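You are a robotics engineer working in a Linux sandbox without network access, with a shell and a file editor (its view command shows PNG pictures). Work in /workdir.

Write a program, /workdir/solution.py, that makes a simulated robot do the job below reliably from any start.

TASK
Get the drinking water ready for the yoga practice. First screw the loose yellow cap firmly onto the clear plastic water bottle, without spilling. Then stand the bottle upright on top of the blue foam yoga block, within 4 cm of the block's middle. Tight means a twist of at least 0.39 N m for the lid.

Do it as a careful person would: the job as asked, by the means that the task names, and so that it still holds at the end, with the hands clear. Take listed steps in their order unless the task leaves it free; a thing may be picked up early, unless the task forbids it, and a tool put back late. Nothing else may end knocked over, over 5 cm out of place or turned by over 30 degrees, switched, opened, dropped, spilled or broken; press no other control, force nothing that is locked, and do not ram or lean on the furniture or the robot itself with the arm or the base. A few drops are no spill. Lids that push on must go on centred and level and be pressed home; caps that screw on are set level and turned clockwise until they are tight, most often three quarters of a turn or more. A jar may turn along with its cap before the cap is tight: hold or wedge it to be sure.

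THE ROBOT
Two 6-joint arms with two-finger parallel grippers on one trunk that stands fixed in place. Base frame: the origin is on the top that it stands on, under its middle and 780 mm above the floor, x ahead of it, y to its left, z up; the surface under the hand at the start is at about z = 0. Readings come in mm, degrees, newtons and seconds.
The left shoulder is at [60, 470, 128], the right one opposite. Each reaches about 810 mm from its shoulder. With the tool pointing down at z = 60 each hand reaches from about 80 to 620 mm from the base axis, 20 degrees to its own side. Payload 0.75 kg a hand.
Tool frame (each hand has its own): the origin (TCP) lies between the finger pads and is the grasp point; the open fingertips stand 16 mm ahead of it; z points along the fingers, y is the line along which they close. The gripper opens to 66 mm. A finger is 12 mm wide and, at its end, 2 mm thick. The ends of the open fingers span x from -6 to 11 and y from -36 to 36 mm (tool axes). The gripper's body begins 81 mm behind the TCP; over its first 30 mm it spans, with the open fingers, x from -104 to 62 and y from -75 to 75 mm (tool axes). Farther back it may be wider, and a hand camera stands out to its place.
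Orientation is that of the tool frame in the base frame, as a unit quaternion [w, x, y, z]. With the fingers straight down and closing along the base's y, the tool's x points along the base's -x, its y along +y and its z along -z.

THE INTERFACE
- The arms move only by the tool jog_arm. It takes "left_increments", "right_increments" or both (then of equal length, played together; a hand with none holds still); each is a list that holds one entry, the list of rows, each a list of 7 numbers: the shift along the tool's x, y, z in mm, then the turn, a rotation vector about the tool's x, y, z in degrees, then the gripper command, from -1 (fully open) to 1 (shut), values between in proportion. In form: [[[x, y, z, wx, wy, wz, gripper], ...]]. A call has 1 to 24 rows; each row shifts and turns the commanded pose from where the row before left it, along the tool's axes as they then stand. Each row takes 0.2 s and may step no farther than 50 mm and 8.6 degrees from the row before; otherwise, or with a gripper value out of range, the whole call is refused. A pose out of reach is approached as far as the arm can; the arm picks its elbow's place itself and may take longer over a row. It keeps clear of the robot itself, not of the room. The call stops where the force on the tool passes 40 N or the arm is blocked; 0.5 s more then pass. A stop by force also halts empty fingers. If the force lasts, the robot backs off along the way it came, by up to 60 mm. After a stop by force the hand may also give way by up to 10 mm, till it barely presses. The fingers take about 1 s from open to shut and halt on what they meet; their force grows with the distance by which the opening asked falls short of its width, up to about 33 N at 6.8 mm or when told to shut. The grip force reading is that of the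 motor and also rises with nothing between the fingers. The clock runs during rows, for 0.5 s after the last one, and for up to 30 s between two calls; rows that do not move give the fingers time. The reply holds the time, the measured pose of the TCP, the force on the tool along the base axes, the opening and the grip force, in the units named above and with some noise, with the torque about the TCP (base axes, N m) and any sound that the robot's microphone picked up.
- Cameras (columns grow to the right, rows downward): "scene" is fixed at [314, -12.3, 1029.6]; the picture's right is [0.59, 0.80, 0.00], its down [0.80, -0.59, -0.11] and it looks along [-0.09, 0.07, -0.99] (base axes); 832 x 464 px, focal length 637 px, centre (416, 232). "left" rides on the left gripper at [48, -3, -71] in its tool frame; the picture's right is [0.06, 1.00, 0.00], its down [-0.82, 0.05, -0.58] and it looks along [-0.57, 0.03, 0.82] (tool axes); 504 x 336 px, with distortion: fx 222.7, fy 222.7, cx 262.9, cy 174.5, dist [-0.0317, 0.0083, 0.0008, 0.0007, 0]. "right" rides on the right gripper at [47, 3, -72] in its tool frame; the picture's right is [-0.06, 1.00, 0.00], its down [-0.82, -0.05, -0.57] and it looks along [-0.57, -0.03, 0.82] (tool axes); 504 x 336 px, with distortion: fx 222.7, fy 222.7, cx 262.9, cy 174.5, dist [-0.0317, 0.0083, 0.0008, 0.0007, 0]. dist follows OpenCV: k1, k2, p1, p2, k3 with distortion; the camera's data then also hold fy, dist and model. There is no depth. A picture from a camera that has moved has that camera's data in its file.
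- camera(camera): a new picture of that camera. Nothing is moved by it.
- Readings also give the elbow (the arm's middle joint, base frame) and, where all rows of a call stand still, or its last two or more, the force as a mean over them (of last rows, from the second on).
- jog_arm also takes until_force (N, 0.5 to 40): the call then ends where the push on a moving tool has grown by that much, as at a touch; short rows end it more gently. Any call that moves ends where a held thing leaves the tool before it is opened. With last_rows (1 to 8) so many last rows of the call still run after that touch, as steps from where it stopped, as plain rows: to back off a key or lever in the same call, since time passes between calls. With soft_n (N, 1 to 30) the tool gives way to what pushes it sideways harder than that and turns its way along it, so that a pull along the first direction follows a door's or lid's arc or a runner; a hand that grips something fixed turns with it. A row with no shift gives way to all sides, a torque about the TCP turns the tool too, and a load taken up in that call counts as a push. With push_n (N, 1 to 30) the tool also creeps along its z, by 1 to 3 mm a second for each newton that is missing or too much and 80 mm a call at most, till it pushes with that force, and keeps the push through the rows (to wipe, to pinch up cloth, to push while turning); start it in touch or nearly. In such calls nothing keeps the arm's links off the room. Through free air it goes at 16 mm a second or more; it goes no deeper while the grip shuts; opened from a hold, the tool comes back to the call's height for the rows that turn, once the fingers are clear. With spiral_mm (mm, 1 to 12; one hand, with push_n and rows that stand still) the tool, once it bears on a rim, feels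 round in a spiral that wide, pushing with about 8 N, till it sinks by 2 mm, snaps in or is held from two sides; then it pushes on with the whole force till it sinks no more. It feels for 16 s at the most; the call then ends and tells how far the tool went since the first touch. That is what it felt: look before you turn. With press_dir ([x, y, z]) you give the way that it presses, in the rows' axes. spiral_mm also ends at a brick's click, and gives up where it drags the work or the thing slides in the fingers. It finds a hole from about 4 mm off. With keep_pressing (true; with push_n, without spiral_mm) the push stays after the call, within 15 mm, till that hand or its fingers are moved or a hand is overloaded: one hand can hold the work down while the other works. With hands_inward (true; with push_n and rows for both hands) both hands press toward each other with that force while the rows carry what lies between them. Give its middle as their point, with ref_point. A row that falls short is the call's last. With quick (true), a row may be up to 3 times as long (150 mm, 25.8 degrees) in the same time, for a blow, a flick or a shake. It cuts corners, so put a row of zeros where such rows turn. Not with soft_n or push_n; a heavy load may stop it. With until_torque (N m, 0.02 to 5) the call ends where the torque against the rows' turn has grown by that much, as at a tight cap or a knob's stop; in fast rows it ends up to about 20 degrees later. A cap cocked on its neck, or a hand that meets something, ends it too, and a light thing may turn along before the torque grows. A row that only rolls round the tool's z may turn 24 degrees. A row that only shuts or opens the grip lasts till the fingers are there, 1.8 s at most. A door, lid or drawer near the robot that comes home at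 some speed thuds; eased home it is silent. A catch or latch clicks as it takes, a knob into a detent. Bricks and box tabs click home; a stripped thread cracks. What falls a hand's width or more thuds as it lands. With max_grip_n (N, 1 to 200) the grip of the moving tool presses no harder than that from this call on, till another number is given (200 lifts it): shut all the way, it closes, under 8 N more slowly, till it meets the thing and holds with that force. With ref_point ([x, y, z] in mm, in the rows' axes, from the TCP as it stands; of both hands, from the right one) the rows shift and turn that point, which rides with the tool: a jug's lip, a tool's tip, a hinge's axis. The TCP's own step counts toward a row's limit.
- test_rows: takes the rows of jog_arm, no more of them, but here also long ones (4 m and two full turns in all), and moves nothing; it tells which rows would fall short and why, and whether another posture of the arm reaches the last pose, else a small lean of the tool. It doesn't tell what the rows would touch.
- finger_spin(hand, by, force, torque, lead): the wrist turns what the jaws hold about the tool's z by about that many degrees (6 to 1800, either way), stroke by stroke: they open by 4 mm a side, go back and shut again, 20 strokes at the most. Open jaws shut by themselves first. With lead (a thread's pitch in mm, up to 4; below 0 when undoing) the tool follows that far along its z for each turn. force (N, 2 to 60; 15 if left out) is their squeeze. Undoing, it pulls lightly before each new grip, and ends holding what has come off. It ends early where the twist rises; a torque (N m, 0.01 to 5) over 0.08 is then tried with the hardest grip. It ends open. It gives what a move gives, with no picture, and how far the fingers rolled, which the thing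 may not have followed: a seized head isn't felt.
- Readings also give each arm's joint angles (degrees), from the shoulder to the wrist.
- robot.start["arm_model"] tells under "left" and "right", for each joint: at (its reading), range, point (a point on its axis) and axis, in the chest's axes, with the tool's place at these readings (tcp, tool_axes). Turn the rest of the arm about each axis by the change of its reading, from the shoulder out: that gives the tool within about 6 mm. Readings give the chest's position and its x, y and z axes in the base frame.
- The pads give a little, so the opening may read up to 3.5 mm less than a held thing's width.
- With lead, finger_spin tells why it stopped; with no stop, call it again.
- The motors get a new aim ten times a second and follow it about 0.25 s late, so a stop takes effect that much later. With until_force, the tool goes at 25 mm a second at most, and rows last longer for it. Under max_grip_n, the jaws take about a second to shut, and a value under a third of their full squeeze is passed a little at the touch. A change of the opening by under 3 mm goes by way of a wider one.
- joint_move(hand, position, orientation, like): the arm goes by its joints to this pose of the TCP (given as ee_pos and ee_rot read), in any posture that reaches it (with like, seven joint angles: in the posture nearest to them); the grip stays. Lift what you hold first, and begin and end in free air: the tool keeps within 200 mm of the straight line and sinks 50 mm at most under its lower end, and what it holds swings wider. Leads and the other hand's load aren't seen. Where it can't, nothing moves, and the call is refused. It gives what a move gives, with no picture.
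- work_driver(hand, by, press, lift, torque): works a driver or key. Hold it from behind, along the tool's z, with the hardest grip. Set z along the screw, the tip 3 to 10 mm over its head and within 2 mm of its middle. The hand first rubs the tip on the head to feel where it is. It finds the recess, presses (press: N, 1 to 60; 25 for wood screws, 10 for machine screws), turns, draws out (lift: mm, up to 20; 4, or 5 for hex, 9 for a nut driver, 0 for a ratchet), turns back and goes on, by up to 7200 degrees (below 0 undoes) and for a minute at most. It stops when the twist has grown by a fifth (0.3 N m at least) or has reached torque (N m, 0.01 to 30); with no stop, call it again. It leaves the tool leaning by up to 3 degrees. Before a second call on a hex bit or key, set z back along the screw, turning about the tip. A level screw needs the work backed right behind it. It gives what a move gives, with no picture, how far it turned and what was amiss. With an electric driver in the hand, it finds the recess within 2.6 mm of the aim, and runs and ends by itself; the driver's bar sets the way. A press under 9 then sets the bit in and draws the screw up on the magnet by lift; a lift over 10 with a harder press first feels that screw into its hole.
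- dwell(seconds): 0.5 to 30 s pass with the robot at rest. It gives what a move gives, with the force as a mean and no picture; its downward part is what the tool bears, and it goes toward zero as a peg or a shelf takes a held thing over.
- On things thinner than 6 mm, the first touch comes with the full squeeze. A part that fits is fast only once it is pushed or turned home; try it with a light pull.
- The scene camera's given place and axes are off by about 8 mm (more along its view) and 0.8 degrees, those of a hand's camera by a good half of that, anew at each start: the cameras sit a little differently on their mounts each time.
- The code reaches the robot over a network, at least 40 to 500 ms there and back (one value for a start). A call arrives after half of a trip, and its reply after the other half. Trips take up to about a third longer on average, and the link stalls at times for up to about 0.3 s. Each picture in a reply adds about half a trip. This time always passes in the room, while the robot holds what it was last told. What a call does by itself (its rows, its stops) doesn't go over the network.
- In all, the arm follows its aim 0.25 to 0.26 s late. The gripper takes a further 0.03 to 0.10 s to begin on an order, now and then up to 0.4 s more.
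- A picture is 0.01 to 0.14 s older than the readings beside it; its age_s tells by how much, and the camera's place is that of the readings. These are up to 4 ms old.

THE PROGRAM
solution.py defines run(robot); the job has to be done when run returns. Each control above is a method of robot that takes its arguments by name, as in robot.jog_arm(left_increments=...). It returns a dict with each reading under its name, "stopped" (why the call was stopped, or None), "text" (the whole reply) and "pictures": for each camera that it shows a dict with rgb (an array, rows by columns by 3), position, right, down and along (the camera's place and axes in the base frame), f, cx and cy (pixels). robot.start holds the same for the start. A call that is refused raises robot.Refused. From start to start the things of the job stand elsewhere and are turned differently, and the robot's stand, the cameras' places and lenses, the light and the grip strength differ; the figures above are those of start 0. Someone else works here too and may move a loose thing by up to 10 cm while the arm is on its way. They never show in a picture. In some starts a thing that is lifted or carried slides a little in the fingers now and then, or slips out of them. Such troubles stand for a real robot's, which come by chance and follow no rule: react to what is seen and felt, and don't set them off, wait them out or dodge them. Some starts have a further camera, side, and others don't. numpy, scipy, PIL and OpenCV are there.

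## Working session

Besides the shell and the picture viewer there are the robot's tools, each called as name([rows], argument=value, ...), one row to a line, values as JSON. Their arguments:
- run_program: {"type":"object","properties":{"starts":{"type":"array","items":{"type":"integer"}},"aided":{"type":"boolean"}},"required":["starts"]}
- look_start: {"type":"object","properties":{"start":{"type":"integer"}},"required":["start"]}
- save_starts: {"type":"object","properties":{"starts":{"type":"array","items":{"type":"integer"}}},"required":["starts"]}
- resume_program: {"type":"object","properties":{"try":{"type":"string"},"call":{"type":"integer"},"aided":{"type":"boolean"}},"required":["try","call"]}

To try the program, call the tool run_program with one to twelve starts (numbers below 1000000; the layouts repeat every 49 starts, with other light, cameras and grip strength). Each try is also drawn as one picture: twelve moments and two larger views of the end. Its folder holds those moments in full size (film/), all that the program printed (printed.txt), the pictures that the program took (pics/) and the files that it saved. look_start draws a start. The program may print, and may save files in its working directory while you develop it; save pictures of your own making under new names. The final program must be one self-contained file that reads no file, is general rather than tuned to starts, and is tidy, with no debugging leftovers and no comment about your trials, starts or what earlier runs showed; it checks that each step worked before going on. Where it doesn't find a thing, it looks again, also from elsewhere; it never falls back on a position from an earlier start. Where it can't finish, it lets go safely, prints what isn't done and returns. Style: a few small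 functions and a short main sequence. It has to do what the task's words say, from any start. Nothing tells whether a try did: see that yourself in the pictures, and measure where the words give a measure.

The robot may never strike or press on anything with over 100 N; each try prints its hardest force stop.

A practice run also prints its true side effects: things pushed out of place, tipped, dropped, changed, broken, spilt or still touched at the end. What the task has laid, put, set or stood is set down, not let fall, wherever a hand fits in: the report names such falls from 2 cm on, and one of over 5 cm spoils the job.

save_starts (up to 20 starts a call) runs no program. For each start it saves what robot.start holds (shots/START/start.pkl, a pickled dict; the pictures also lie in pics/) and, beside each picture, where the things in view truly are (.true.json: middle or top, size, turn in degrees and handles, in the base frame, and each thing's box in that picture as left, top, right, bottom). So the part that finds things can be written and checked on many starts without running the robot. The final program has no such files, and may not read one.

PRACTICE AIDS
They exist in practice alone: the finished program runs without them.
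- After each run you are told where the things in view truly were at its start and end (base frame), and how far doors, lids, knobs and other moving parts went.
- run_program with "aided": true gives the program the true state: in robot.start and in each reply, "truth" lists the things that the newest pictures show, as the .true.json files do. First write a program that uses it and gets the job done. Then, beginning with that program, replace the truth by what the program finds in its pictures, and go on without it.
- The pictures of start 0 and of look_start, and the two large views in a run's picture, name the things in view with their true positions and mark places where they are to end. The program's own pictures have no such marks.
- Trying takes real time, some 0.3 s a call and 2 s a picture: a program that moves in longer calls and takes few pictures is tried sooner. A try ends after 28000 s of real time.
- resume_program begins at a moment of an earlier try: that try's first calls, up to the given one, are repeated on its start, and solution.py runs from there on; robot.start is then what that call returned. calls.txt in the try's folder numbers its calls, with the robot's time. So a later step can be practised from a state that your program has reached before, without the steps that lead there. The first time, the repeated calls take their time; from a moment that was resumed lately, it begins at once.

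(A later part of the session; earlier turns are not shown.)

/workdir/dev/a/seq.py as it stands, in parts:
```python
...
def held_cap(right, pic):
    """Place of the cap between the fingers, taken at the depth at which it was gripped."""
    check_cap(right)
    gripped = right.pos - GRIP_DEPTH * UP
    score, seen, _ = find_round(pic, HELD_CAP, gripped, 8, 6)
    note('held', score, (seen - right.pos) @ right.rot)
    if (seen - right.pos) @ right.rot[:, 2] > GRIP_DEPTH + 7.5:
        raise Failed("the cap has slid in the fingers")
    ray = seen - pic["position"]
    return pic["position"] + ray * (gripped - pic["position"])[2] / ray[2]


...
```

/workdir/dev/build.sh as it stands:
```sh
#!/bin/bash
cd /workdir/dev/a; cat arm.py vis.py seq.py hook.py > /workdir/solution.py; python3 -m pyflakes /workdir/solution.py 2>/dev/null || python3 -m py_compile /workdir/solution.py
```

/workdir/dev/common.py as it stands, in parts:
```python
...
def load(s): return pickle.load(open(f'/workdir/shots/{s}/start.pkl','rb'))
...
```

run_program(starts=[229149,376051,25,74,123,950326,931150,745471], aided=true)

```text
start 229149: the program ran to its end; ended at 434 s after 367 calls; force stops 0; side effects: none; picture: runs/046_start229149/film.png
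truly, at the start (base frame, mm): water bottle middle [453.0, -96.0, 107.0], turned 106.0 degrees; foam yoga block middle [248.0, 232.0, 38.0], turned 120.0 degrees; lid middle [280.0, -150.0, 7.0], turned -90.0 degrees
truly, at the end (base frame, mm): water bottle middle [235.0, 244.0, 183.0], turned 65.0 degrees; foam yoga block middle [248.0, 232.0, 38.0], turned 120.0 degrees; lid middle [235.0, 244.0, 286.0], turned -115.0 degrees; hand towel middle [541.0, 570.0, 3.0]
The cap is screwed on with 0.61 N m.
The bottle stands 9 mm from the block's middle.

start 376051: the program ran to its end; ended at 392 s after 392 calls; force stops 0; side effects: none; picture: runs/046_start376051/film.png
truly, at the start (base frame, mm): water bottle middle [453.0, -96.0, 107.0], turned 106.0 degrees; foam yoga block middle [248.0, 232.0, 38.0], turned 120.0 degrees; lid middle [280.0, -150.0, 7.0], turned -90.0 degrees
truly, at the end (base frame, mm): water bottle middle [228.0, 232.0, 183.0], turned 62.0 degrees; foam yoga block middle [248.0, 232.0, 38.0], turned 120.0 degrees; lid middle [228.0, 232.0, 286.0], turned 175.0 degrees; hand towel middle [541.0, 570.0, 3.0]
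The cap is screwed on with 0.65 N m.
The bottle stands 18 mm from the block's middle.

start 25: the program ran to its end; ended at 880 s after 672 calls; force stops 0; side effects: none; picture: runs/046_start25/film.png
truly, at the start (base frame, mm): water bottle middle [453.0, -96.0, 107.0], turned 106.0 degrees; foam yoga block middle [248.0, 232.0, 38.0], turned 120.0 degrees; lid middle [280.0, -150.0, 7.0], turned -90.0 degrees
truly, at the end (base frame, mm): water bottle middle [237.0, 240.0, 183.0], turned 63.0 degrees; foam yoga block middle [248.0, 232.0, 38.0], turned 120.0 degrees; lid middle [237.0, 240.0, 286.0], turned -44.0 degrees; hand towel middle [541.0, 570.0, 3.0]
close_bottle: stopped in row 1 (left hand): the held thing left the tool; the commanded pose is now the measured one
close_bottle: the cap has slid in the fingers
close_bottle: the cap has slid in the fingers
close_bottle: the cap has slid in the fingers
The cap is screwed on with 0.64 N m.
The bottle stands 13 mm from the block's middle.

start 74: the program ran to its end; ended at 557 s after 466 calls; force stops 0; side effects: none; picture: runs/046_start74/film.png
truly, at the start (base frame, mm): water bottle middle [453.0, -96.0, 107.0], turned 106.0 degrees; foam yoga block middle [248.0, 232.0, 38.0], turned 120.0 degrees; lid middle [280.0, -150.0, 7.0], turned -90.0 degrees
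truly, at the end (base frame, mm): water bottle middle [240.0, 237.0, 183.0], turned 79.0 degrees; foam yoga block middle [248.0, 232.0, 38.0], turned 120.0 degrees; lid middle [240.0, 237.0, 286.0], turned 139.0 degrees; hand towel middle [541.0, 570.0, 3.0]
close_bottle: stopped in row 1 (right hand): the held thing left the tool; the commanded pose is now the measured one
close_bottle: the cap has slid in the fingers
The cap is screwed on with 0.58 N m.
The bottle stands 9 mm from the block's middle.

start 123: the program ran to its end; ended at 413 s after 326 calls; force stops 0; side effects: none; picture: runs/046_start123/film.png
truly, at the start (base frame, mm): water bottle middle [453.0, -96.0, 107.0], turned 106.0 degrees; foam yoga block middle [248.0, 232.0, 38.0], turned 120.0 degrees; lid middle [280.0, -150.0, 7.0], turned -90.0 degrees; hand towel middle [541.0, 570.0, 3.0]; flaxseed eye pillow middle [276.0, -525.0, 12.0]
truly, at the end (base frame, mm): water bottle middle [251.0, 242.0, 183.0], turned 127.0 degrees; foam yoga block middle [248.0, 232.0, 38.0], turned 120.0 degrees; lid middle [251.0, 242.0, 286.0], turned -105.0 degrees; hand towel middle [541.0, 570.0, 3.0]
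The cap is screwed on with 0.60 N m.
The bottle stands 12 mm from the block's middle.

start 950326: the program ran to its end; ended at 327 s after 268 calls; force stops 0; side effects: none; picture: runs/046_start950326/film.png
truly, at the start (base frame, mm): water bottle middle [163.0, -142.0, 107.0], turned -162.0 degrees; foam yoga block middle [359.0, 126.0, 38.0], turned 166.0 degrees; lid middle [230.0, -250.0, 7.0], turned -90.0 degrees; hand towel middle [491.0, 470.0, 3.0]
truly, at the end (base frame, mm): water bottle middle [368.0, 131.0, 183.0], turned -134.0 degrees; foam yoga block middle [359.0, 126.0, 38.0], turned 166.0 degrees; lid middle [368.0, 131.0, 286.0], turned -63.0 degrees; hand towel middle [491.0, 470.0, 3.0]
The cap is screwed on with 0.63 N m.
The bottle stands 6 mm from the block's middle.

start 931150: the program ran to its end; ended at 365 s after 316 calls; force stops 0; side effects: none; picture: runs/046_start931150/film.png
truly, at the start (base frame, mm): water bottle middle [224.0, -5.0, 107.0], turned -99.0 degrees; foam yoga block middle [270.0, 208.0, 38.0], turned -149.0 degrees; lid middle [280.0, -200.0, 7.0], turned -90.0 degrees; left prop table drawer middle [322.0, 88.0, -117.0], slid to 0.0 (shut 0.0, open 705.0)
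truly, at the end (base frame, mm): water bottle middle [270.0, 230.0, 183.0], turned -115.0 degrees; foam yoga block middle [270.0, 208.0, 38.0], turned -149.0 degrees; lid middle [270.0, 230.0, 286.0], turned -83.0 degrees; hand towel middle [541.0, 520.0, 3.0]
truly, parts that move: left prop table drawer slides from 0 (shut) to 705 (open) mm: 0 at the start, 0 to 0 on the way, 0 at the end
The cap is screwed on with 0.60 N m.
The bottle stands 21 mm from the block's middle.

start 745471: the program ran to its end; ended at 382 s after 409 calls; force stops 0; side effects: none; picture: runs/046_start745471/film.png
truly, at the start (base frame, mm): water bottle middle [354.0, -75.0, 107.0], turned -79.0 degrees; foam yoga block middle [236.0, 215.0, 38.0], turned 69.0 degrees; lid middle [280.0, -150.0, 7.0], turned -90.0 degrees
truly, at the end (base frame, mm): water bottle middle [259.0, 225.0, 183.0], turned -115.0 degrees; foam yoga block middle [236.0, 215.0, 38.0], turned 69.0 degrees; lid middle [259.0, 225.0, 286.0], turned -108.0 degrees; hand towel middle [541.0, 570.0, 3.0]
The cap is screwed on with 0.64 N m.
The bottle stands 14 mm from the block's middle.
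```

```bash
cd /workdir/dev; python3 summ.py 046 | cut -c1-330; for s in 25 74 229149; do echo == $s; grep "FAILED\|capgrip\| laid\| free\| seated" ../runs/046_start$s/notes.txt | cut -c1-70,120-200 | head -30; grep " held " ../runs/046_start$s/notes.txt | awk '{printf "%s:%s ", $1, $0}' | sed -E 's/[0-9]+:([0-9]+) held ([0-9.]+) \[[^]]* +([0-9.]+) *\] \| B \[[^]]*\] [0-9]+\/-?[0-9]+ C \[ *-?[0-9]+ +-?[0-9]+ +([0-9]+)\] [0-9]+\/-?[0-9]+/\1:\3@\4/g'; echo; done
```

```text
046_start25 off 14 z 183 cap 103 maxtilt 4 twist 0.64@263 free 0.02 n6 | ring 0.83 head 0.87 cap 0.46 neck 0.85 ht 0.61 views 26,7 held 3 slides 4 SLIP[(86, 'l')] end [10. -7.] 673 [(88, 'stopped in row 1 (left hand): the held t'), (255, 'the cap has slid in the fingers'), (338, 'the cap has slid in the fingers'), (417, 'the cap
046_start74 off 9 z 183 cap 103 maxtilt 8 twist 0.58@278 free 0.01 n9 | ring 0.82 head 0.83 cap 0.59 neck 0.78 ht 0.17 views 13,8 held 4 slides 4 SLIP[(29, 'r')] end [ 8. -4.] 467 [(32, 'stopped in row 1 (right hand): the held '), (179, 'the cap has slid in the fingers')]
046_start123 off 10 z 183 cap 103 maxtilt 6 twist 0.60@266 free 0.07 n6 | ring 0.84 head 0.87 cap 0.76 neck 0.96 ht 0.62 views 6,5 held 3 slides 5 end [ -7. -10.] 327 
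046_start229149 off 18 z 183 cap 103 maxtilt 3 twist 0.61@260 free -0.02 n4 | ring 0.91 head 0.88 cap 0.62 neck 0.95 ht 0.79 views 7,5 held 5 slides 4 end [ 9. -4.] 368 
046_start376051 off 20 z 183 cap 103 maxtilt 4 twist 0.65@322 free 0.07 n4 | ring 0.90 head 0.87 cap 0.55 neck 0.99 ht 0.66 views 7,5 held 5 slides 6 end [17.  4.] 393 
046_start745471 off 25 z 183 cap 103 maxtilt 5 twist 0.64@263 free 0.02 n5 | ring 0.86 head 0.83 cap 0.74 neck 0.97 ht 0.61 views 8,9 held 4 slides 4 end [-13.  -6.] 410 
046_start931150 off 22 z 183 cap 103 maxtilt 7 twist 0.60@263 free 0.04 n5 | ring 0.90 head 0.83 cap 0.67 neck 0.77 ht 0.64 views 6,6 held 4 slides 6 end [  3. -21.] 317 
046_start950326 off 10 z 183 cap 103 maxtilt 3 twist 0.63@266 free 0.04 n5 | ring 0.85 head 0.91 cap 0.56 neck 0.88 ht 0.62 views 5,5 held 3 slides 6 end [-5. -4.] 269 
== 25
29 capgrip [ 286.4 -141.9   40.4] 30.10 | B [453 -96 107] 0/106 C [ 27
38 laid [ 291.6 -363.9   17.4] | B [453 -96 107] 0/106 C [ 284 -363   
41 free [-3.8 -6.5 11. ] | B [453 -96 107] 0/106 C [ 286 -360    7] 0/
88 FAILED stopped in row 1 (left hand): the held thing left the tool; 433 -114  107] 2/103 C [ 286 -360    7] 0/-132
241 capgrip [ 292.6 -358.    40.5] 30.40 | B [ 325 -124  107] 0/94 C [
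255 FAILED the cap has slid in the fingers | B [ 325 -124  107] 0/94 C
265 laid [ 292.2 -362.7   25.6] | B [ 325 -124  107] 0/94 C [ 287 -365
268 free [-0.6 -4.7 19.4] | B [ 325 -124  107] 0/94 C [ 287 -365    7]
326 capgrip [ 291.7 -364.4   41.1] 30.80 | B [ 326 -125  107] 0/94 C [
338 FAILED the cap has slid in the fingers | B [ 326 -125  107] 0/94 C
347 laid [ 291.8 -362.4   26.2] | B [ 326 -126  107] 0/94 C [ 286 -364
350 free [ 0.1 -5.9 20. ] | B [ 325 -126  107] 0/94 C [ 286 -364    7]
414 capgrip [ 291.3 -361.4   39.5] 30.30 | B [ 326 -126  107] 0/95 C [
417 FAILED the cap has slid in the fingers | B [ 326 -126  107] 0/95 C
426 laid [ 292.3 -363.5   24.1] | B [ 326 -126  107] 0/95 C [ 288 -366
429 free [ 1.1 -4.  18.3] | B [ 326 -126  107] 0/95 C [ 288 -366    7]
488 capgrip [ 294.2 -363.8   40.4] 30.40 | B [ 325 -127  107] 0/95 C [
519 seated [ 330.7 -123.5  222.5] 29.90 5 -6.40 [-1.5  1.7 21.9] | B [
!:   ! 88 jog_arm stopped in row 1 (left hand): the held thing left the tool; the commanded pose is now the measured one 88:88 FAILED stopped in row 1 (left hand): the held thing left the tool; the commanded pose is now the measured one | B [ 433 -114  107] 2/103 C [ 286 -360    7] 0/-132 244:13.8@55 246:12.1@279 253:16.9@252 255:17.@240 329:11.8@54 331:13.8@278 336:16.6@252 338:18.6@240 417:17.6@52 491:12.@56 493:10.9@279 502:13.5@255 504:12.1@242 507:15.3@233 511:12.7@218 513:12.3@218 515:12.6@215 517:14.1@215 
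== 74
32 FAILED stopped in row 1 (right hand): the held thing left the tool;419 -77 107] 0/115 C [ 280 -150    7] 0/-90
64 capgrip [ 284.7 -146.2   40.8] 29.60 | B [419 -77 107] 0/115 C [ 27
73 laid [ 292.5 -363.3   17.6] | B [419 -77 107] 0/115 C [ 285 -363   
76 free [-2.8  1.8 12.1] | B [419 -77 107] 0/115 C [ 285 -363    7] 0/
174 capgrip [ 290.3 -362.6   39.5] 30.50 | B [ 323 -112  107] 0/105 C 
179 FAILED the cap has slid in the fingers | B [ 323 -112  107] 0/105 
188 laid [ 291.4 -364.4   27.1] | B [ 323 -112  107] 0/105 C [ 289 -36
191 free [ 1.  -1.5 21.8] | B [ 323 -112  107] 0/105 C [ 289 -368    7
245 capgrip [ 295.5 -368.8   39.6] 30.40 | B [ 323 -112  107] 0/104 C 
272 seated [ 325.1 -109.5  221.6] 30.10 5 -6.80 [-4.  -1.1 16.7] | B [
!:   ! 31 jog_arm stopped in row 1 (right hand): the held thing left the tool; the commanded pose is now the measured one 32:32 FAILED stopped in row 1 (right hand): the held thing left the tool; the commanded pose is now the measured one | B [419 -77 107] 0/115 C [ 280 -150    7] 0/-90 177:16.4@51 179:17.@275 248:12.7@56 250:11.6@281 256:11.8@256 259:12.4@238 261:12.9@230 264:11.2@218 266:12.9@218 268:11.2@216 270:11.6@215 
== 229149
30 capgrip [ 285.2 -145.9   40.7] 30.10 | B [453 -96 107] 0/106 C [ 28
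39 laid [ 291.6 -364.    18.3] | B [453 -96 107] 0/106 C [ 287 -365   
42 free [-1.  -1.7 12.6] | B [453 -96 107] 0/106 C [ 288 -364    7] 0/
182 capgrip [ 291.9 -364.4   39.3] 30.50 | B [ 331 -132  107] 0/92 C [
208 seated [ 333.9 -128.9  222. ] 29.80 5 -6.40 [-4.4 -0.8 15.9] | B [
185:10.5@57 187:9.7@282 193:12.5@255 195:11.8@238 197:12.2@229 200:12.2@218 202:12.9@218 204:10.9@216 206:11.1@215 
```

```bash
cd /workdir/dev; grep " height " ../runs/046_start74/notes.txt | awk '$4<0.55' | cut -c1-140; sed -n 1,16p ../runs/046_start74/notes.txt | cut -c1-150; python3 - <<'E'
import glob,pickle,numpy as np
A=[]
for path in sorted([r for i in '045,046'.split(',') for r in glob.glob(f'/workdir/runs/{i}_*')]):
    st=int(path.split('start')[1])
    if st%49==25: continue
    L=pickle.load(open(path+'/log.pkl','rb')); d=[round(float(a[1][2]),1) for e in L for t,a in e.get('notes',[]) if t=='held']
    print(st,d)
E
```

```text
30 height 22.50 0.17 [425.9 -92.9 225.4] 25.70 7.60 | B [417 -75 107] 1/115 C [ 280 -150    7] 0/-90
98 height 5.00 0.53 [431.7 -67.8 186.9] 24.80 3.50 | B [419 -76 107] 0/115 C [ 285 -363    7] 0/-131
102 height 5.00 0.53 [432.2 -69.3 187.5] 24.50 -7.00 | B [420 -77 107] 0/115 C [ 285 -363    7] 0/-131
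106 height 4.50 0.41 [433.2 -69.5 189.7] 23.60 -11.50 | B [421 -78 107] 1/114 C [ 285 -363    7] 0/-131
108 height 4.50 0.48 [434.4 -68.6 194.2] 24.40 -11.80 | B [423 -78 112] 1/114 C [ 285 -363    7] 0/-131
110 height 4.00 0.45 [434.5 -68.9 202.1] 24.40 -15.20 | B [423 -79 120] 2/114 C [ 285 -363    7] 0/-131
112 height 3.50 0.50 [429.5 -71.6 207.4] 24.40 -10.40 | B [418 -82 125] 2/113 C [ 285 -363    7] 0/-131
114 height 4.00 0.48 [420.  -75.6 203. ] 23.80 -7.30 | B [408 -85 120] 2/113 C [ 285 -363    7] 0/-131
116 height 4.50 0.45 [407.6 -78.7 200.1] 23.70 -9.10 | B [395 -88 118] 2/111 C [ 285 -363    7] 0/-131
118 height 4.00 0.47 [391.8 -82.9 199.9] 23.70 -9.40 | B [380 -92 117] 2/110 C [ 285 -363    7] 0/-131
120 height 4.00 0.45 [373.4 -88.  200.7] 23.60 -8.40 | B [361 -97 118] 2/108 C [ 285 -363    7] 0/-131
122 height 4.00 0.52 [353.5 -93.2 203.2] 23.60 -10.60 | B [ 341 -102  121] 2/106 C [ 285 -363    7] 0/-131
124 height 4.00 0.53 [337.  -97.2 200.1] 23.60 -8.80 | B [ 323 -106  118] 2/105 C [ 285 -363    7] 0/-131
3 survey cap 0.95 [ 281.5 -164.2    6.5] | B [453 -96 107] 0/106 C [ 280 -150    7] 0/-90
4 survey block 0.86 [249. 221.] | B [453 -96 107] 0/106 C [ 280 -150    7] 0/-90
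5 survey bottle 0.84 [ 453.4 -110.8   75. ] | B [453 -96 107] 0/106 C [ 280 -150    7] 0/-90
8 bottle's top 0.79 [ 459.5 -108.2  201. ] [ 420.4 -142.1  322.7] | B [453 -96 107] 0/106 C [ 280 -150    7] 0/-90
11 bottle's top 0.84 [ 454.4 -103.   201. ] [ 442.5 -123.9  265.7] | B [453 -96 107] 0/106 C [ 280 -150    7] 0/-90
13 bottle's top 0.84 [453.  -99.3 201. ] [ 444.4 -113.9  240.1] | B [453 -96 107] 0/106 C [ 280 -150    7] 0/-90
18 height 0.00 0.92 [453.4 -99.1 201.8] 26.40 4.90 | B [454 -98 107] 1/106 C [ 280 -150    7] 0/-90
20 height -0.50 0.91 [454.2 -99.9 202. ] 25.90 -4.20 | B [454 -98 107] 2/108 C [ 280 -150    7] 0/-90
22 height 1.00 0.94 [452.1 -98.9 205.3] 24.90 -12.20 | B [449 -93 111] 6/111 C [ 280 -150    7] 0/-90
24 height 1.50 0.92 [452.3 -99.2 212.2] 24.70 -11.30 | B [451 -92 118] 6/111 C [ 280 -150    7] 0/-90
26 height 0.00 0.91 [449.3 -97.9 222.6] 24.70 1.40 | B [448 -90 128] 6/111 C [ 280 -150    7] 0/-90
28 height 0.50 0.92 [438.3 -95.5 215.7] 24.70 2.90 | B [436 -88 121] 6/112 C [ 280 -150    7] 0/-90
30 height 22.50 0.17 [425.9 -92.9 225.4] 25.70 7.60 | B [417 -75 107] 1/115 C [ 280 -150    7] 0/-90
   ! 31 jog_arm stopped in row 1 (right hand): the held thing left the tool; the commanded pose is now the measured one
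32 FAILED stopped in row 1 (right hand): the held thing left the tool; the commanded pose is now the measured one | B [419 -77 107] 0/115 C [ 280 -150
   ! 39 jog_arm {'left hand out of reach, approached as far as the arm can': "row 1 (row 1: the arm can't take that pose from this posture; short by 3
127402 [12.7, 10.5, 13.2, 12.8, 12.5, 14.8, 13.7, 13.6, 12.9]
145788 [9.1, 10.6, 11.4, 11.1, 9.2, 9.5, 9.8, 9.8, 9.5]
157312 [12.0, 8.9, 13.5, 12.7, 13.4, 13.5, 13.2, 13.0, 12.1, 11.4]
165207 [13.3, 13.1, 12.6, 16.0, 15.2, 14.3, 14.1, 12.7, 12.8]
345381 [12.7, 12.2, 14.2, 14.7, 15.8, 15.6, 14.4, 13.3, 13.2]
532947 [15.2, 11.4, 14.2, 14.0, 15.0, 14.3, 13.7, 14.2, 15.3, 13.9]
71 [14.4, 9.9, 13.5, 12.7, 12.6, 13.9, 13.0, 12.1, 12.3, 11.9]
869906 [12.8, 12.0, 12.9, 13.5, 13.7, 11.3, 12.4, 14.0, 11.0]
950326 [12.6, 9.8, 11.3, 10.9, 11.9, 12.5, 12.2, 11.8, 11.1]
960754 [10.8, 10.2, 15.6, 14.7, 15.1, 15.0, 14.3, 15.6, 14.7]
745471 [13.0, 12.2, 13.4, 10.6, 12.5, 13.2, 13.6, 12.7, 12.1]
931150 [13.2, 12.4, 14.5, 13.9, 12.5, 12.0, 13.0, 12.4, 13.2, 12.7, 12.0]
950326 [13.4, 9.9, 12.0, 10.0, 12.0, 12.6, 11.8, 12.1, 11.9, 11.9, 9.6]
```

```bash
cd /workdir/dev; sed -i 's/GRIP_DEPTH + 7.5/GRIP_DEPTH + 8/' a/seq.py; ./build.sh
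```

```text
(no output)
```

run_program(starts=[132284,868704,175885,441504,718978,891280,199930,569162,855428,95429,653666,940168])

```text
start 132284: the program ran to its end; ended at 453 s after 367 calls; force stops 0; side effects: none; picture: runs/047_start132284/film.png
truly, at the start (base frame, mm): water bottle middle [380.0, 23.0, 107.0], turned -74.0 degrees; foam yoga block middle [111.0, 199.0, 38.0], turned 27.0 degrees; lid middle [230.0, -150.0, 7.0], turned -90.0 degrees
truly, at the end (base frame, mm): water bottle middle [108.0, 197.0, 183.0], turned 174.0 degrees; foam yoga block middle [111.0, 199.0, 38.0], turned 27.0 degrees; hand towel middle [491.0, 570.0, 3.0]
close_bottle: stopped in row 1 (left hand): the held thing left the tool; the commanded pose is now the measured one
The cap is screwed on with 0.63 N m.
The bottle stands 3 mm from the block's middle.

start 868704: the program ran to its end; ended at 333 s after 335 calls; force stops 0; side effects: none; picture: runs/047_start868704/film.png
truly, at the start (base frame, mm): water bottle middle [409.0, -106.0, 107.0], turned -56.0 degrees; foam yoga block middle [217.0, 171.0, 38.0], turned 95.0 degrees; lid middle [280.0, -200.0, 7.0], turned -90.0 degrees; hand towel middle [541.0, 520.0, 3.0]
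truly, at the end (base frame, mm): water bottle middle [221.0, 187.0, 183.0], turned -90.0 degrees; foam yoga block middle [217.0, 171.0, 38.0], turned 95.0 degrees; lid middle [221.0, 187.0, 286.0], turned -103.0 degrees; hand towel middle [541.0, 520.0, 3.0]
The cap is screwed on with 0.61 N m.
The bottle stands 18 mm from the block's middle.

start 175885: the program ran to its end; ended at 325 s after 271 calls; force stops 0; side effects: none; picture: runs/047_start175885/film.png
truly, at the start (base frame, mm): water bottle middle [333.0, -91.0, 107.0], turned 166.0 degrees; foam yoga block middle [316.0, 230.0, 38.0], turned 40.0 degrees; lid middle [230.0, -150.0, 7.0], turned -90.0 degrees
truly, at the end (base frame, mm): water bottle middle [310.0, 221.0, 183.0], turned 156.0 degrees; foam yoga block middle [316.0, 230.0, 38.0], turned 40.0 degrees; lid middle [310.0, 221.0, 286.0], turned -97.0 degrees; hand towel middle [491.0, 570.0, 3.0]; flaxseed eye pillow middle [226.0, -525.0, 12.0]
The cap is screwed on with 0.61 N m.
The bottle stands 11 mm from the block's middle.

start 441504: the program ran to its end; ended at 299 s after 305 calls; force stops 0; side effects: none; picture: runs/047_start441504/film.png
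truly, at the start (base frame, mm): water bottle middle [233.0, -32.0, 107.0], turned -93.0 degrees; foam yoga block middle [280.0, 215.0, 38.0], turned -61.0 degrees; lid middle [230.0, -200.0, 7.0], turned -90.0 degrees
truly, at the end (base frame, mm): water bottle middle [277.0, 219.0, 183.0], turned -108.0 degrees; foam yoga block middle [280.0, 215.0, 38.0], turned -61.0 degrees; lid middle [277.0, 219.0, 286.0], turned -106.0 degrees; hand towel middle [491.0, 520.0, 3.0]
The cap is screwed on with 0.60 N m.
The bottle stands 9 mm from the block's middle.

start 718978: the program ran to its end; ended at 420 s after 319 calls; force stops 0; side effects: none; picture: runs/047_start718978/film.png
truly, at the start (base frame, mm): water bottle middle [319.0, 6.0, 107.0], turned -167.0 degrees; foam yoga block middle [175.0, 215.0, 38.0], turned 77.0 degrees; lid middle [280.0, -200.0, 7.0], turned -90.0 degrees
truly, at the end (base frame, mm): water bottle middle [170.0, 201.0, 183.0], turned 137.0 degrees; foam yoga block middle [175.0, 215.0, 38.0], turned 77.0 degrees; hand towel middle [541.0, 520.0, 3.0]; lid middle [170.0, 201.0, 286.0], turned -125.0 degrees
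The cap is screwed on with 0.60 N m.
The bottle stands 17 mm from the block's middle.

start 891280: the program ran to its end; ended at 407 s after 376 calls; force stops 0; side effects: none; picture: runs/047_start891280/film.png
truly, at the start (base frame, mm): water bottle middle [270.0, -116.0, 107.0], turned -80.0 degrees; foam yoga block middle [273.0, 192.0, 38.0], turned 94.0 degrees; lid middle [280.0, -200.0, 7.0], turned -90.0 degrees; hand towel middle [541.0, 520.0, 3.0]
truly, at the end (base frame, mm): water bottle middle [267.0, 197.0, 183.0], turned -90.0 degrees; foam yoga block middle [273.0, 192.0, 38.0], turned 94.0 degrees; lid middle [267.0, 197.0, 286.0], turned -104.0 degrees; hand towel middle [541.0, 520.0, 3.0]
The cap is screwed on with 0.64 N m.
The bottle stands 13 mm from the block's middle.

start 199930: the program ran to its end; ended at 350 s after 353 calls; force stops 0; side effects: none; picture: runs/047_start199930/film.png
truly, at the start (base frame, mm): water bottle middle [433.0, 32.0, 107.0], turned 13.0 degrees; foam yoga block middle [224.0, 148.0, 38.0], turned 149.0 degrees; lid middle [280.0, -150.0, 7.0], turned -90.0 degrees
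truly, at the end (base frame, mm): water bottle middle [228.0, 163.0, 183.0], turned -28.0 degrees; foam yoga block middle [224.0, 148.0, 38.0], turned 149.0 degrees; lid middle [228.0, 163.0, 286.0], turned -106.0 degrees; hand towel middle [541.0, 570.0, 3.0]
The cap is screwed on with 0.62 N m.
The bottle stands 17 mm from the block's middle.

start 569162: the program ran to its end; ended at 360 s after 388 calls; force stops 0; side effects: none; picture: runs/047_start569162/film.png
truly, at the start (base frame, mm): water bottle middle [416.0, -19.0, 107.0], turned 130.0 degrees; foam yoga block middle [191.0, 260.0, 38.0], turned -76.0 degrees; lid middle [280.0, -200.0, 7.0], turned -90.0 degrees
truly, at the end (base frame, mm): water bottle middle [182.0, 251.0, 183.0], turned 86.0 degrees; foam yoga block middle [191.0, 260.0, 38.0], turned -76.0 degrees; lid middle [182.0, 251.0, 286.0], turned -109.0 degrees; hand towel middle [541.0, 520.0, 3.0]
The cap is screwed on with 0.51 N m.
The bottle stands 16 mm from the block's middle.

start 855428: the program ran to its end; ended at 368 s after 381 calls; force stops 0; side effects: none; picture: runs/047_start855428/film.png
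truly, at the start (base frame, mm): water bottle middle [190.0, -90.0, 107.0], turned 168.0 degrees; foam yoga block middle [378.0, 153.0, 38.0], turned -18.0 degrees; lid middle [230.0, -200.0, 7.0], turned -90.0 degrees; hand towel middle [491.0, 520.0, 3.0]
truly, at the end (base frame, mm): water bottle middle [373.0, 152.0, 183.0], turned -167.0 degrees; foam yoga block middle [378.0, 153.0, 38.0], turned -18.0 degrees; lid middle [373.0, 152.0, 286.0], turned -65.0 degrees; hand towel middle [491.0, 520.0, 3.0]
The cap is screwed on with 0.67 N m.
The bottle stands 6 mm from the block's middle.

start 95429: the program ran to its end; ended at 481 s after 373 calls; force stops 0; side effects: none; picture: runs/047_start95429/film.png
truly, at the start (base frame, mm): water bottle middle [387.0, -8.0, 107.0], turned 146.0 degrees; foam yoga block middle [306.0, 198.0, 38.0], turned 108.0 degrees; lid middle [280.0, -200.0, 7.0], turned -90.0 degrees
truly, at the end (base frame, mm): water bottle middle [304.0, 198.0, 183.0], turned 132.0 degrees; foam yoga block middle [306.0, 198.0, 38.0], turned 108.0 degrees; lid middle [304.0, 198.0, 286.0], turned -88.0 degrees; hand towel middle [541.0, 520.0, 3.0]
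The cap is screwed on with 0.65 N m.
The bottle stands 5 mm from the block's middle.

start 653666: the program ran to its end; ended at 360 s after 392 calls; force stops 1, the hardest at 40 N; side effects: none; picture: runs/047_start653666/film.png
truly, at the start (base frame, mm): water bottle middle [326.0, 3.0, 107.0], turned 174.0 degrees; foam yoga block middle [243.0, 270.0, 38.0], turned -175.0 degrees; lid middle [280.0, -200.0, 7.0], turned -90.0 degrees
truly, at the end (base frame, mm): water bottle middle [232.0, 260.0, 183.0], turned 139.0 degrees; foam yoga block middle [243.0, 270.0, 38.0], turned -175.0 degrees; lid middle [232.0, 260.0, 286.0], turned -115.0 degrees; hand towel middle [541.0, 520.0, 3.0]
The cap is screwed on with 0.58 N m.
The bottle stands 16 mm from the block's middle.

start 940168: the program ran to its end; ended at 382 s after 351 calls; force stops 0; side effects: none; picture: runs/047_start940168/film.png
truly, at the start (base frame, mm): water bottle middle [398.0, 22.0, 107.0], turned -88.0 degrees; foam yoga block middle [345.0, 334.0, 38.0], turned 0.0 degrees; lid middle [280.0, -150.0, 7.0], turned -90.0 degrees
truly, at the end (base frame, mm): water bottle middle [348.0, 321.0, 183.0], turned -102.0 degrees; foam yoga block middle [345.0, 334.0, 38.0], turned 0.0 degrees; lid middle [348.0, 321.0, 286.0], turned -92.0 degrees; hand towel middle [541.0, 570.0, 3.0]
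The cap is screwed on with 0.60 N m.
The bottle stands 18 mm from the block's middle.
```

View /workdir/runs/047_start132284/film.png

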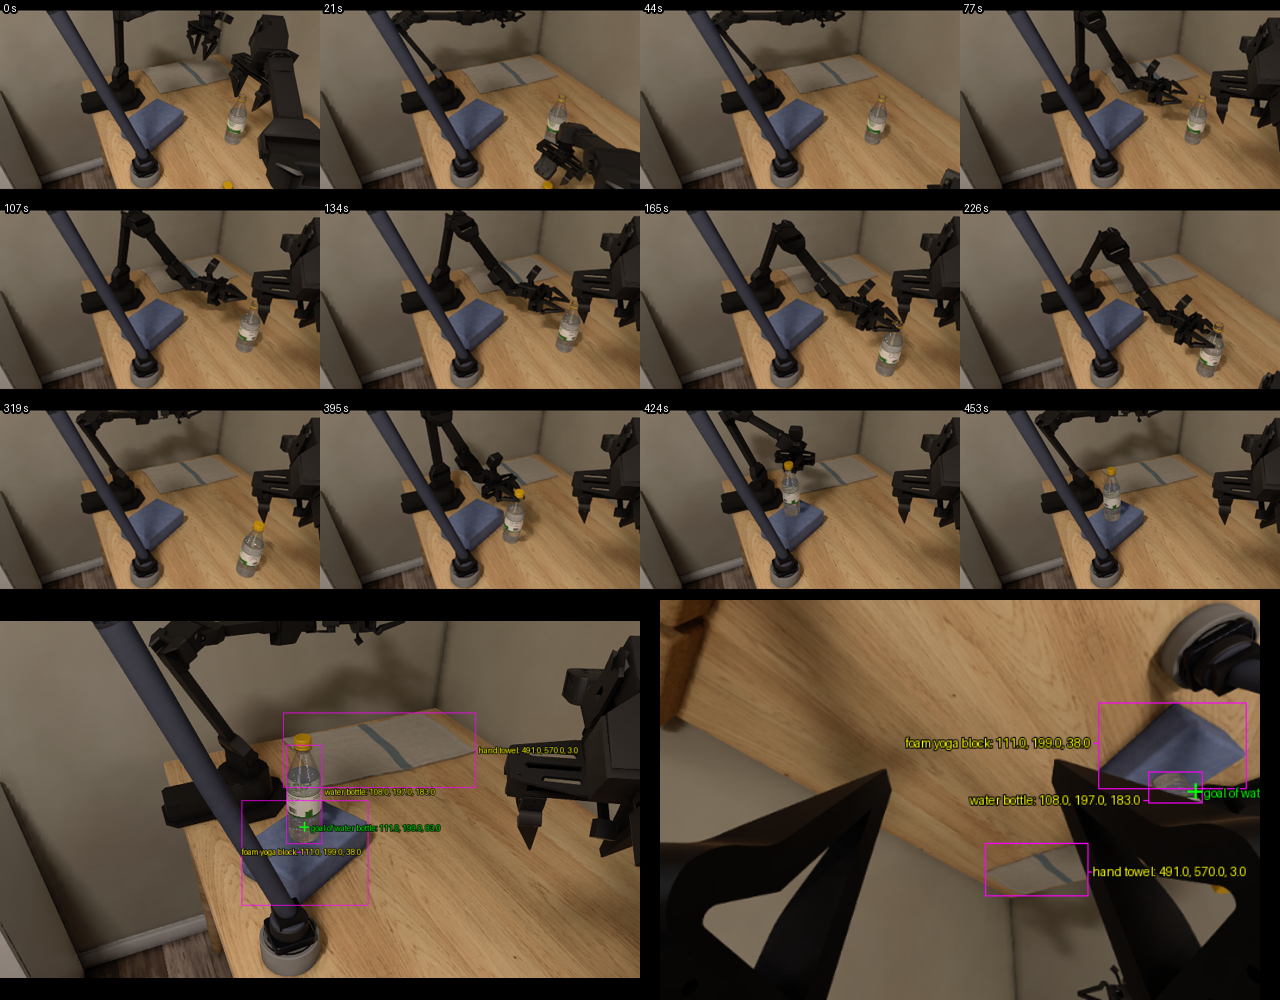

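```bash
cd /workdir/dev; python3 summ.py 047 | cut -c1-250; grep -B1 "passed its" ../runs/047_start653666/notes.txt | cut -c1-120
```

```text
047_start95429 twist 0.65@269 free 0.03 n7 | ring 0.91 head 0.84 cap 0.61 neck 0.86 ht 0.69 views 6,8 held 4 slides 3 end [5. 0.] 374 
047_start132284 twist 0.63@266 free 0.06 n6 | ring 0.91 head 0.92 cap 0.53 neck 0.82 ht 0.15 views 12,5 held 3 slides 4 SLIP[(71, 'l')] end [-3. -0.] 368 [(73, 'stopped in row 1 (left hand): the held t')]
047_start175885 twist 0.61@263 free -0.01 n6 | ring 0.88 head 0.92 cap 0.37 neck 1.00 ht 0.66 views 5,5 held 4 slides 4 end [7. 9.] 272 
047_start199930 twist 0.62@264 free 0.12 n6 | ring 0.85 head 0.80 cap 0.52 neck 0.85 ht 0.70 views 6,7 held 3 slides 7 SLIP[(155, 'r')] end [ -4. -17.] 354 
047_start441504 twist 0.60@263 free 0.07 n6 | ring 0.82 head 0.87 cap 0.72 neck 0.94 ht 0.70 views 6,6 held 3 slides 4 SLIP[(24, 'r')] end [ 9. -0.] 306 
047_start569162 twist 0.51@273 free 0.03 n9 | ring 0.85 head 0.88 cap 0.64 neck 0.84 ht 0.66 views 9,5 held 5 slides 4 end [ 6. 15.] 389 
047_start653666 twist 0.58@275 free 0.03 n9 | ring 0.83 head 0.87 cap 0.48 neck 0.88 ht 0.61 views 8,5 held 3 slides 4 SLIP[(104, 'l'), (206, 'r')] end [10. 13.] 393 
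047_start718978 twist 0.60@266 free 0.00 n6 | ring 0.89 head 0.86 cap 0.66 neck 0.92 ht 0.66 views 6,5 held 2 slides 4 end [ 8. 15.] 320 
047_start855428 twist 0.67@269 free 0.08 n6 | ring 0.82 head 0.82 cap 0.76 neck 0.92 ht 0.69 views 8,5 held 4 slides 5 end [4. 5.] 382 
047_start868704 twist 0.61@260 free -0.07 n6 | ring 0.89 head 0.86 cap 0.57 neck 0.77 ht 0.67 views 6,5 held 4 slides 5 end [ -3. -18.] 336 
047_start891280 twist 0.64@269 free 0.04 n7 | ring 0.88 head 0.89 cap 0.77 neck 0.97 ht 0.65 views 9,6 held 3 slides 4 end [13. -4.] 377 
047_start940168 twist 0.60@274 free -0.01 n6 | ring 0.86 head 0.90 cap 0.62 neck 0.89 ht 0.65 views 6,5 held 5 slides 5 end [ 6. 17.] 352 
205 touch [ 292.3 -362.4   17.2] [ 0.9  0.9 10.6] | B  C 
   ! 206 jog_arm stopped in row 1 (right hand): the force on the tool passed its limit at 40 N (the readings are from af
```

run_program(starts=[977287,857427,402788,356769,924424,763196,651395,227034,621961,25467,61280,88757])

```text
start 977287: the program ran to its end; ended at 598 s after 485 calls; force stops 0; side effects: none; picture: runs/048_start977287/film.png
truly, at the start (base frame, mm): water bottle middle [444.0, -63.0, 107.0], turned 31.0 degrees; foam yoga block middle [254.0, 169.0, 38.0], turned 27.0 degrees; lid middle [280.0, -200.0, 7.0], turned -90.0 degrees
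truly, at the end (base frame, mm): water bottle middle [250.0, 173.0, 183.0], turned 1.0 degrees; foam yoga block middle [254.0, 169.0, 38.0], turned 27.0 degrees; lid middle [250.0, 173.0, 286.0], turned 174.0 degrees; hand towel middle [541.0, 520.0, 3.0]
close_bottle: the cap does not go onto the neck
The cap is screwed on with 0.63 N m.
The bottle stands 6 mm from the block's middle.

start 857427: the program ran to its end; ended at 659 s after 577 calls; force stops 0; side effects: none; picture: runs/048_start857427/film.png
truly, at the start (base frame, mm): water bottle middle [453.0, -96.0, 107.0], turned 106.0 degrees; foam yoga block middle [248.0, 232.0, 38.0], turned 120.0 degrees; lid middle [280.0, -150.0, 7.0], turned -90.0 degrees
truly, at the end (base frame, mm): water bottle middle [240.0, 254.0, 183.0], turned 64.0 degrees; foam yoga block middle [248.0, 232.0, 38.0], turned 120.0 degrees; lid middle [240.0, 254.0, 286.0], turned 66.0 degrees; hand towel middle [541.0, 570.0, 3.0]
close_bottle: stopped in row 2 (left hand): the held thing left the tool; the commanded pose is now the measured one
close_bottle: the cap does not take the thread
close_bottle: the cap has slid in the fingers
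free_right: stopped in row 12 (right hand): the held thing left the tool; the commanded pose is now the measured one
The cap is screwed on with 0.58 N m.
The bottle stands 22 mm from the block's middle.

start 402788: the program ran to its end; ended at 302 s after 298 calls; force stops 0; side effects: none; picture: runs/048_start402788/film.png
truly, at the start (base frame, mm): water bottle middle [269.0, -6.0, 107.0], turned -155.0 degrees; foam yoga block middle [177.0, 223.0, 38.0], turned 171.0 degrees; lid middle [280.0, -150.0, 7.0], turned -90.0 degrees
truly, at the end (base frame, mm): water bottle middle [195.0, 240.0, 183.0], turned 163.0 degrees; foam yoga block middle [177.0, 223.0, 38.0], turned 171.0 degrees; lid middle [195.0, 240.0, 286.0], turned -127.0 degrees; hand towel middle [541.0, 570.0, 3.0]
The cap is screwed on with 0.61 N m.
The bottle stands 17 mm from the block's middle.

start 356769: the program ran to its end; ended at 407 s after 382 calls; force stops 0; side effects: none; picture: runs/048_start356769/film.png
truly, at the start (base frame, mm): water bottle middle [303.0, -24.0, 107.0], turned 123.0 degrees; foam yoga block middle [409.0, 196.0, 38.0], turned -73.0 degrees; lid middle [280.0, -150.0, 7.0], turned -90.0 degrees
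truly, at the end (base frame, mm): water bottle middle [392.0, 208.0, 183.0], turned 148.0 degrees; foam yoga block middle [409.0, 196.0, 38.0], turned -73.0 degrees; lid middle [392.0, 208.0, 286.0], turned -44.0 degrees; hand towel middle [541.0, 570.0, 3.0]
The cap is screwed on with 0.65 N m.
The bottle stands 16 mm from the block's middle.

start 924424: the program ran to its end; ended at 351 s after 334 calls; force stops 0; side effects: none; picture: runs/048_start924424/film.png
truly, at the start (base frame, mm): water bottle middle [356.0, -103.0, 107.0], turned -166.0 degrees; foam yoga block middle [440.0, 130.0, 38.0], turned 70.0 degrees; lid middle [280.0, -250.0, 7.0], turned -90.0 degrees
truly, at the end (base frame, mm): water bottle middle [433.0, 137.0, 183.0], turned -144.0 degrees; foam yoga block middle [440.0, 130.0, 38.0], turned 70.0 degrees; lid middle [433.0, 137.0, 286.0], turned -46.0 degrees; hand towel middle [541.0, 470.0, 3.0]
The cap is screwed on with 0.52 N m.
The bottle stands 6 mm from the block's middle.

start 763196: the program ran to its end; ended at 270 s after 272 calls; force stops 0; side effects: none; picture: runs/048_start763196/film.png
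truly, at the start (base frame, mm): water bottle middle [187.0, -36.0, 107.0], turned -150.0 degrees; foam yoga block middle [346.0, 141.0, 38.0], turned 166.0 degrees; lid middle [230.0, -200.0, 7.0], turned -90.0 degrees; hand towel middle [491.0, 520.0, 3.0]
truly, at the end (base frame, mm): water bottle middle [337.0, 142.0, 183.0], turned -130.0 degrees; foam yoga block middle [346.0, 141.0, 38.0], turned 166.0 degrees; lid middle [337.0, 142.0, 286.0], turned -67.0 degrees; hand towel middle [491.0, 520.0, 3.0]
The cap is screwed on with 0.61 N m.
The bottle stands 9 mm from the block's middle.

start 651395: the program ran to its end; ended at 380 s after 311 calls; force stops 0; side effects: none; picture: runs/048_start651395/film.png
truly, at the start (base frame, mm): water bottle middle [369.0, -266.0, 107.0], turned 135.0 degrees; foam yoga block middle [345.0, 32.0, 38.0], turned -137.0 degrees; lid middle [280.0, -250.0, 7.0], turned -90.0 degrees; hand towel middle [541.0, 470.0, 3.0]; flaxseed eye pillow middle [276.0, -625.0, 12.0]; cork yoga block middle [470.0, -650.0, 38.0], turned -2.0 degrees
truly, at the end (base frame, mm): water bottle middle [344.0, 29.0, 183.0], turned -174.0 degrees; foam yoga block middle [345.0, 32.0, 38.0], turned -137.0 degrees; lid middle [344.0, 29.0, 286.0], turned -74.0 degrees; hand towel middle [541.0, 470.0, 3.0]
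The cap is screwed on with 0.61 N m.
The bottle stands 7 mm from the block's middle.

start 227034: the program ran to its end; ended at 348 s after 354 calls; force stops 0; side effects: none; picture: runs/048_start227034/film.png
truly, at the start (base frame, mm): water bottle middle [386.0, -212.0, 107.0], turned 35.0 degrees; foam yoga block middle [447.0, 173.0, 38.0], turned -6.0 degrees; lid middle [280.0, -200.0, 7.0], turned -90.0 degrees; hand towel middle [541.0, 520.0, 3.0]; flaxseed eye pillow middle [276.0, -575.0, 12.0]
truly, at the end (base frame, mm): water bottle middle [440.0, 169.0, 183.0], turned 101.0 degrees; foam yoga block middle [447.0, 173.0, 38.0], turned -6.0 degrees; lid middle [440.0, 169.0, 286.0], turned -52.0 degrees; hand towel middle [541.0, 520.0, 3.0]
The cap is screwed on with 0.55 N m.
The bottle stands 9 mm from the block's middle.

start 621961: the program ran to its end; ended at 342 s after 305 calls; force stops 0; side effects: none; picture: runs/048_start621961/film.png
truly, at the start (base frame, mm): water bottle middle [228.0, 7.0, 107.0], turned 178.0 degrees; foam yoga block middle [173.0, 187.0, 38.0], turned -9.0 degrees; lid middle [230.0, -200.0, 7.0], turned -90.0 degrees
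truly, at the end (base frame, mm): water bottle middle [172.0, 171.0, 183.0], turned 137.0 degrees; foam yoga block middle [173.0, 187.0, 38.0], turned -9.0 degrees; hand towel middle [491.0, 520.0, 3.0]; lid middle [172.0, 171.0, 286.0], turned -127.0 degrees
The cap is screwed on with 0.69 N m.
The bottle stands 18 mm from the block's middle.

start 25467: the program ran to its end; ended at 313 s after 320 calls; force stops 0; side effects: none; picture: runs/048_start25467/film.png
truly, at the start (base frame, mm): water bottle middle [356.0, -84.0, 107.0], turned -2.0 degrees; foam yoga block middle [110.0, 205.0, 38.0], turned -63.0 degrees; lid middle [230.0, -200.0, 7.0], turned -90.0 degrees
truly, at the end (base frame, mm): water bottle middle [108.0, 192.0, 183.0], turned -69.0 degrees; foam yoga block middle [110.0, 205.0, 38.0], turned -63.0 degrees; hand towel middle [491.0, 520.0, 3.0]
The cap is screwed on with 0.62 N m.
The bottle stands 19 mm from the block's middle.

start 61280: the program ran to its end; ended at 362 s after 368 calls; force stops 0; side effects: none; picture: runs/048_start61280/film.png
truly, at the start (base frame, mm): water bottle middle [381.0, -30.0, 107.0], turned -19.0 degrees; foam yoga block middle [397.0, 184.0, 38.0], turned -41.0 degrees; lid middle [280.0, -150.0, 7.0], turned -90.0 degrees
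truly, at the end (base frame, mm): water bottle middle [397.0, 186.0, 183.0], turned -14.0 degrees; foam yoga block middle [397.0, 184.0, 38.0], turned -41.0 degrees; lid middle [397.0, 186.0, 286.0], turned -75.0 degrees; hand towel middle [541.0, 570.0, 3.0]
The cap is screwed on with 0.62 N m.
The bottle stands 10 mm from the block's middle.

start 88757: the program ran to its end; ended at 428 s after 340 calls; force stops 0; side effects: none; picture: runs/048_start88757/film.png
truly, at the start (base frame, mm): water bottle middle [425.0, -65.0, 107.0], turned 47.0 degrees; foam yoga block middle [369.0, 162.0, 38.0], turned -2.0 degrees; lid middle [230.0, -200.0, 7.0], turned -90.0 degrees
truly, at the end (base frame, mm): water bottle middle [368.0, 161.0, 183.0], turned 41.0 degrees; foam yoga block middle [369.0, 162.0, 38.0], turned -2.0 degrees; lid middle [368.0, 161.0, 286.0], turned -78.0 degrees; hand towel middle [491.0, 520.0, 3.0]
The cap is screwed on with 0.62 N m.
The bottle stands 4 mm from the block's middle.
```

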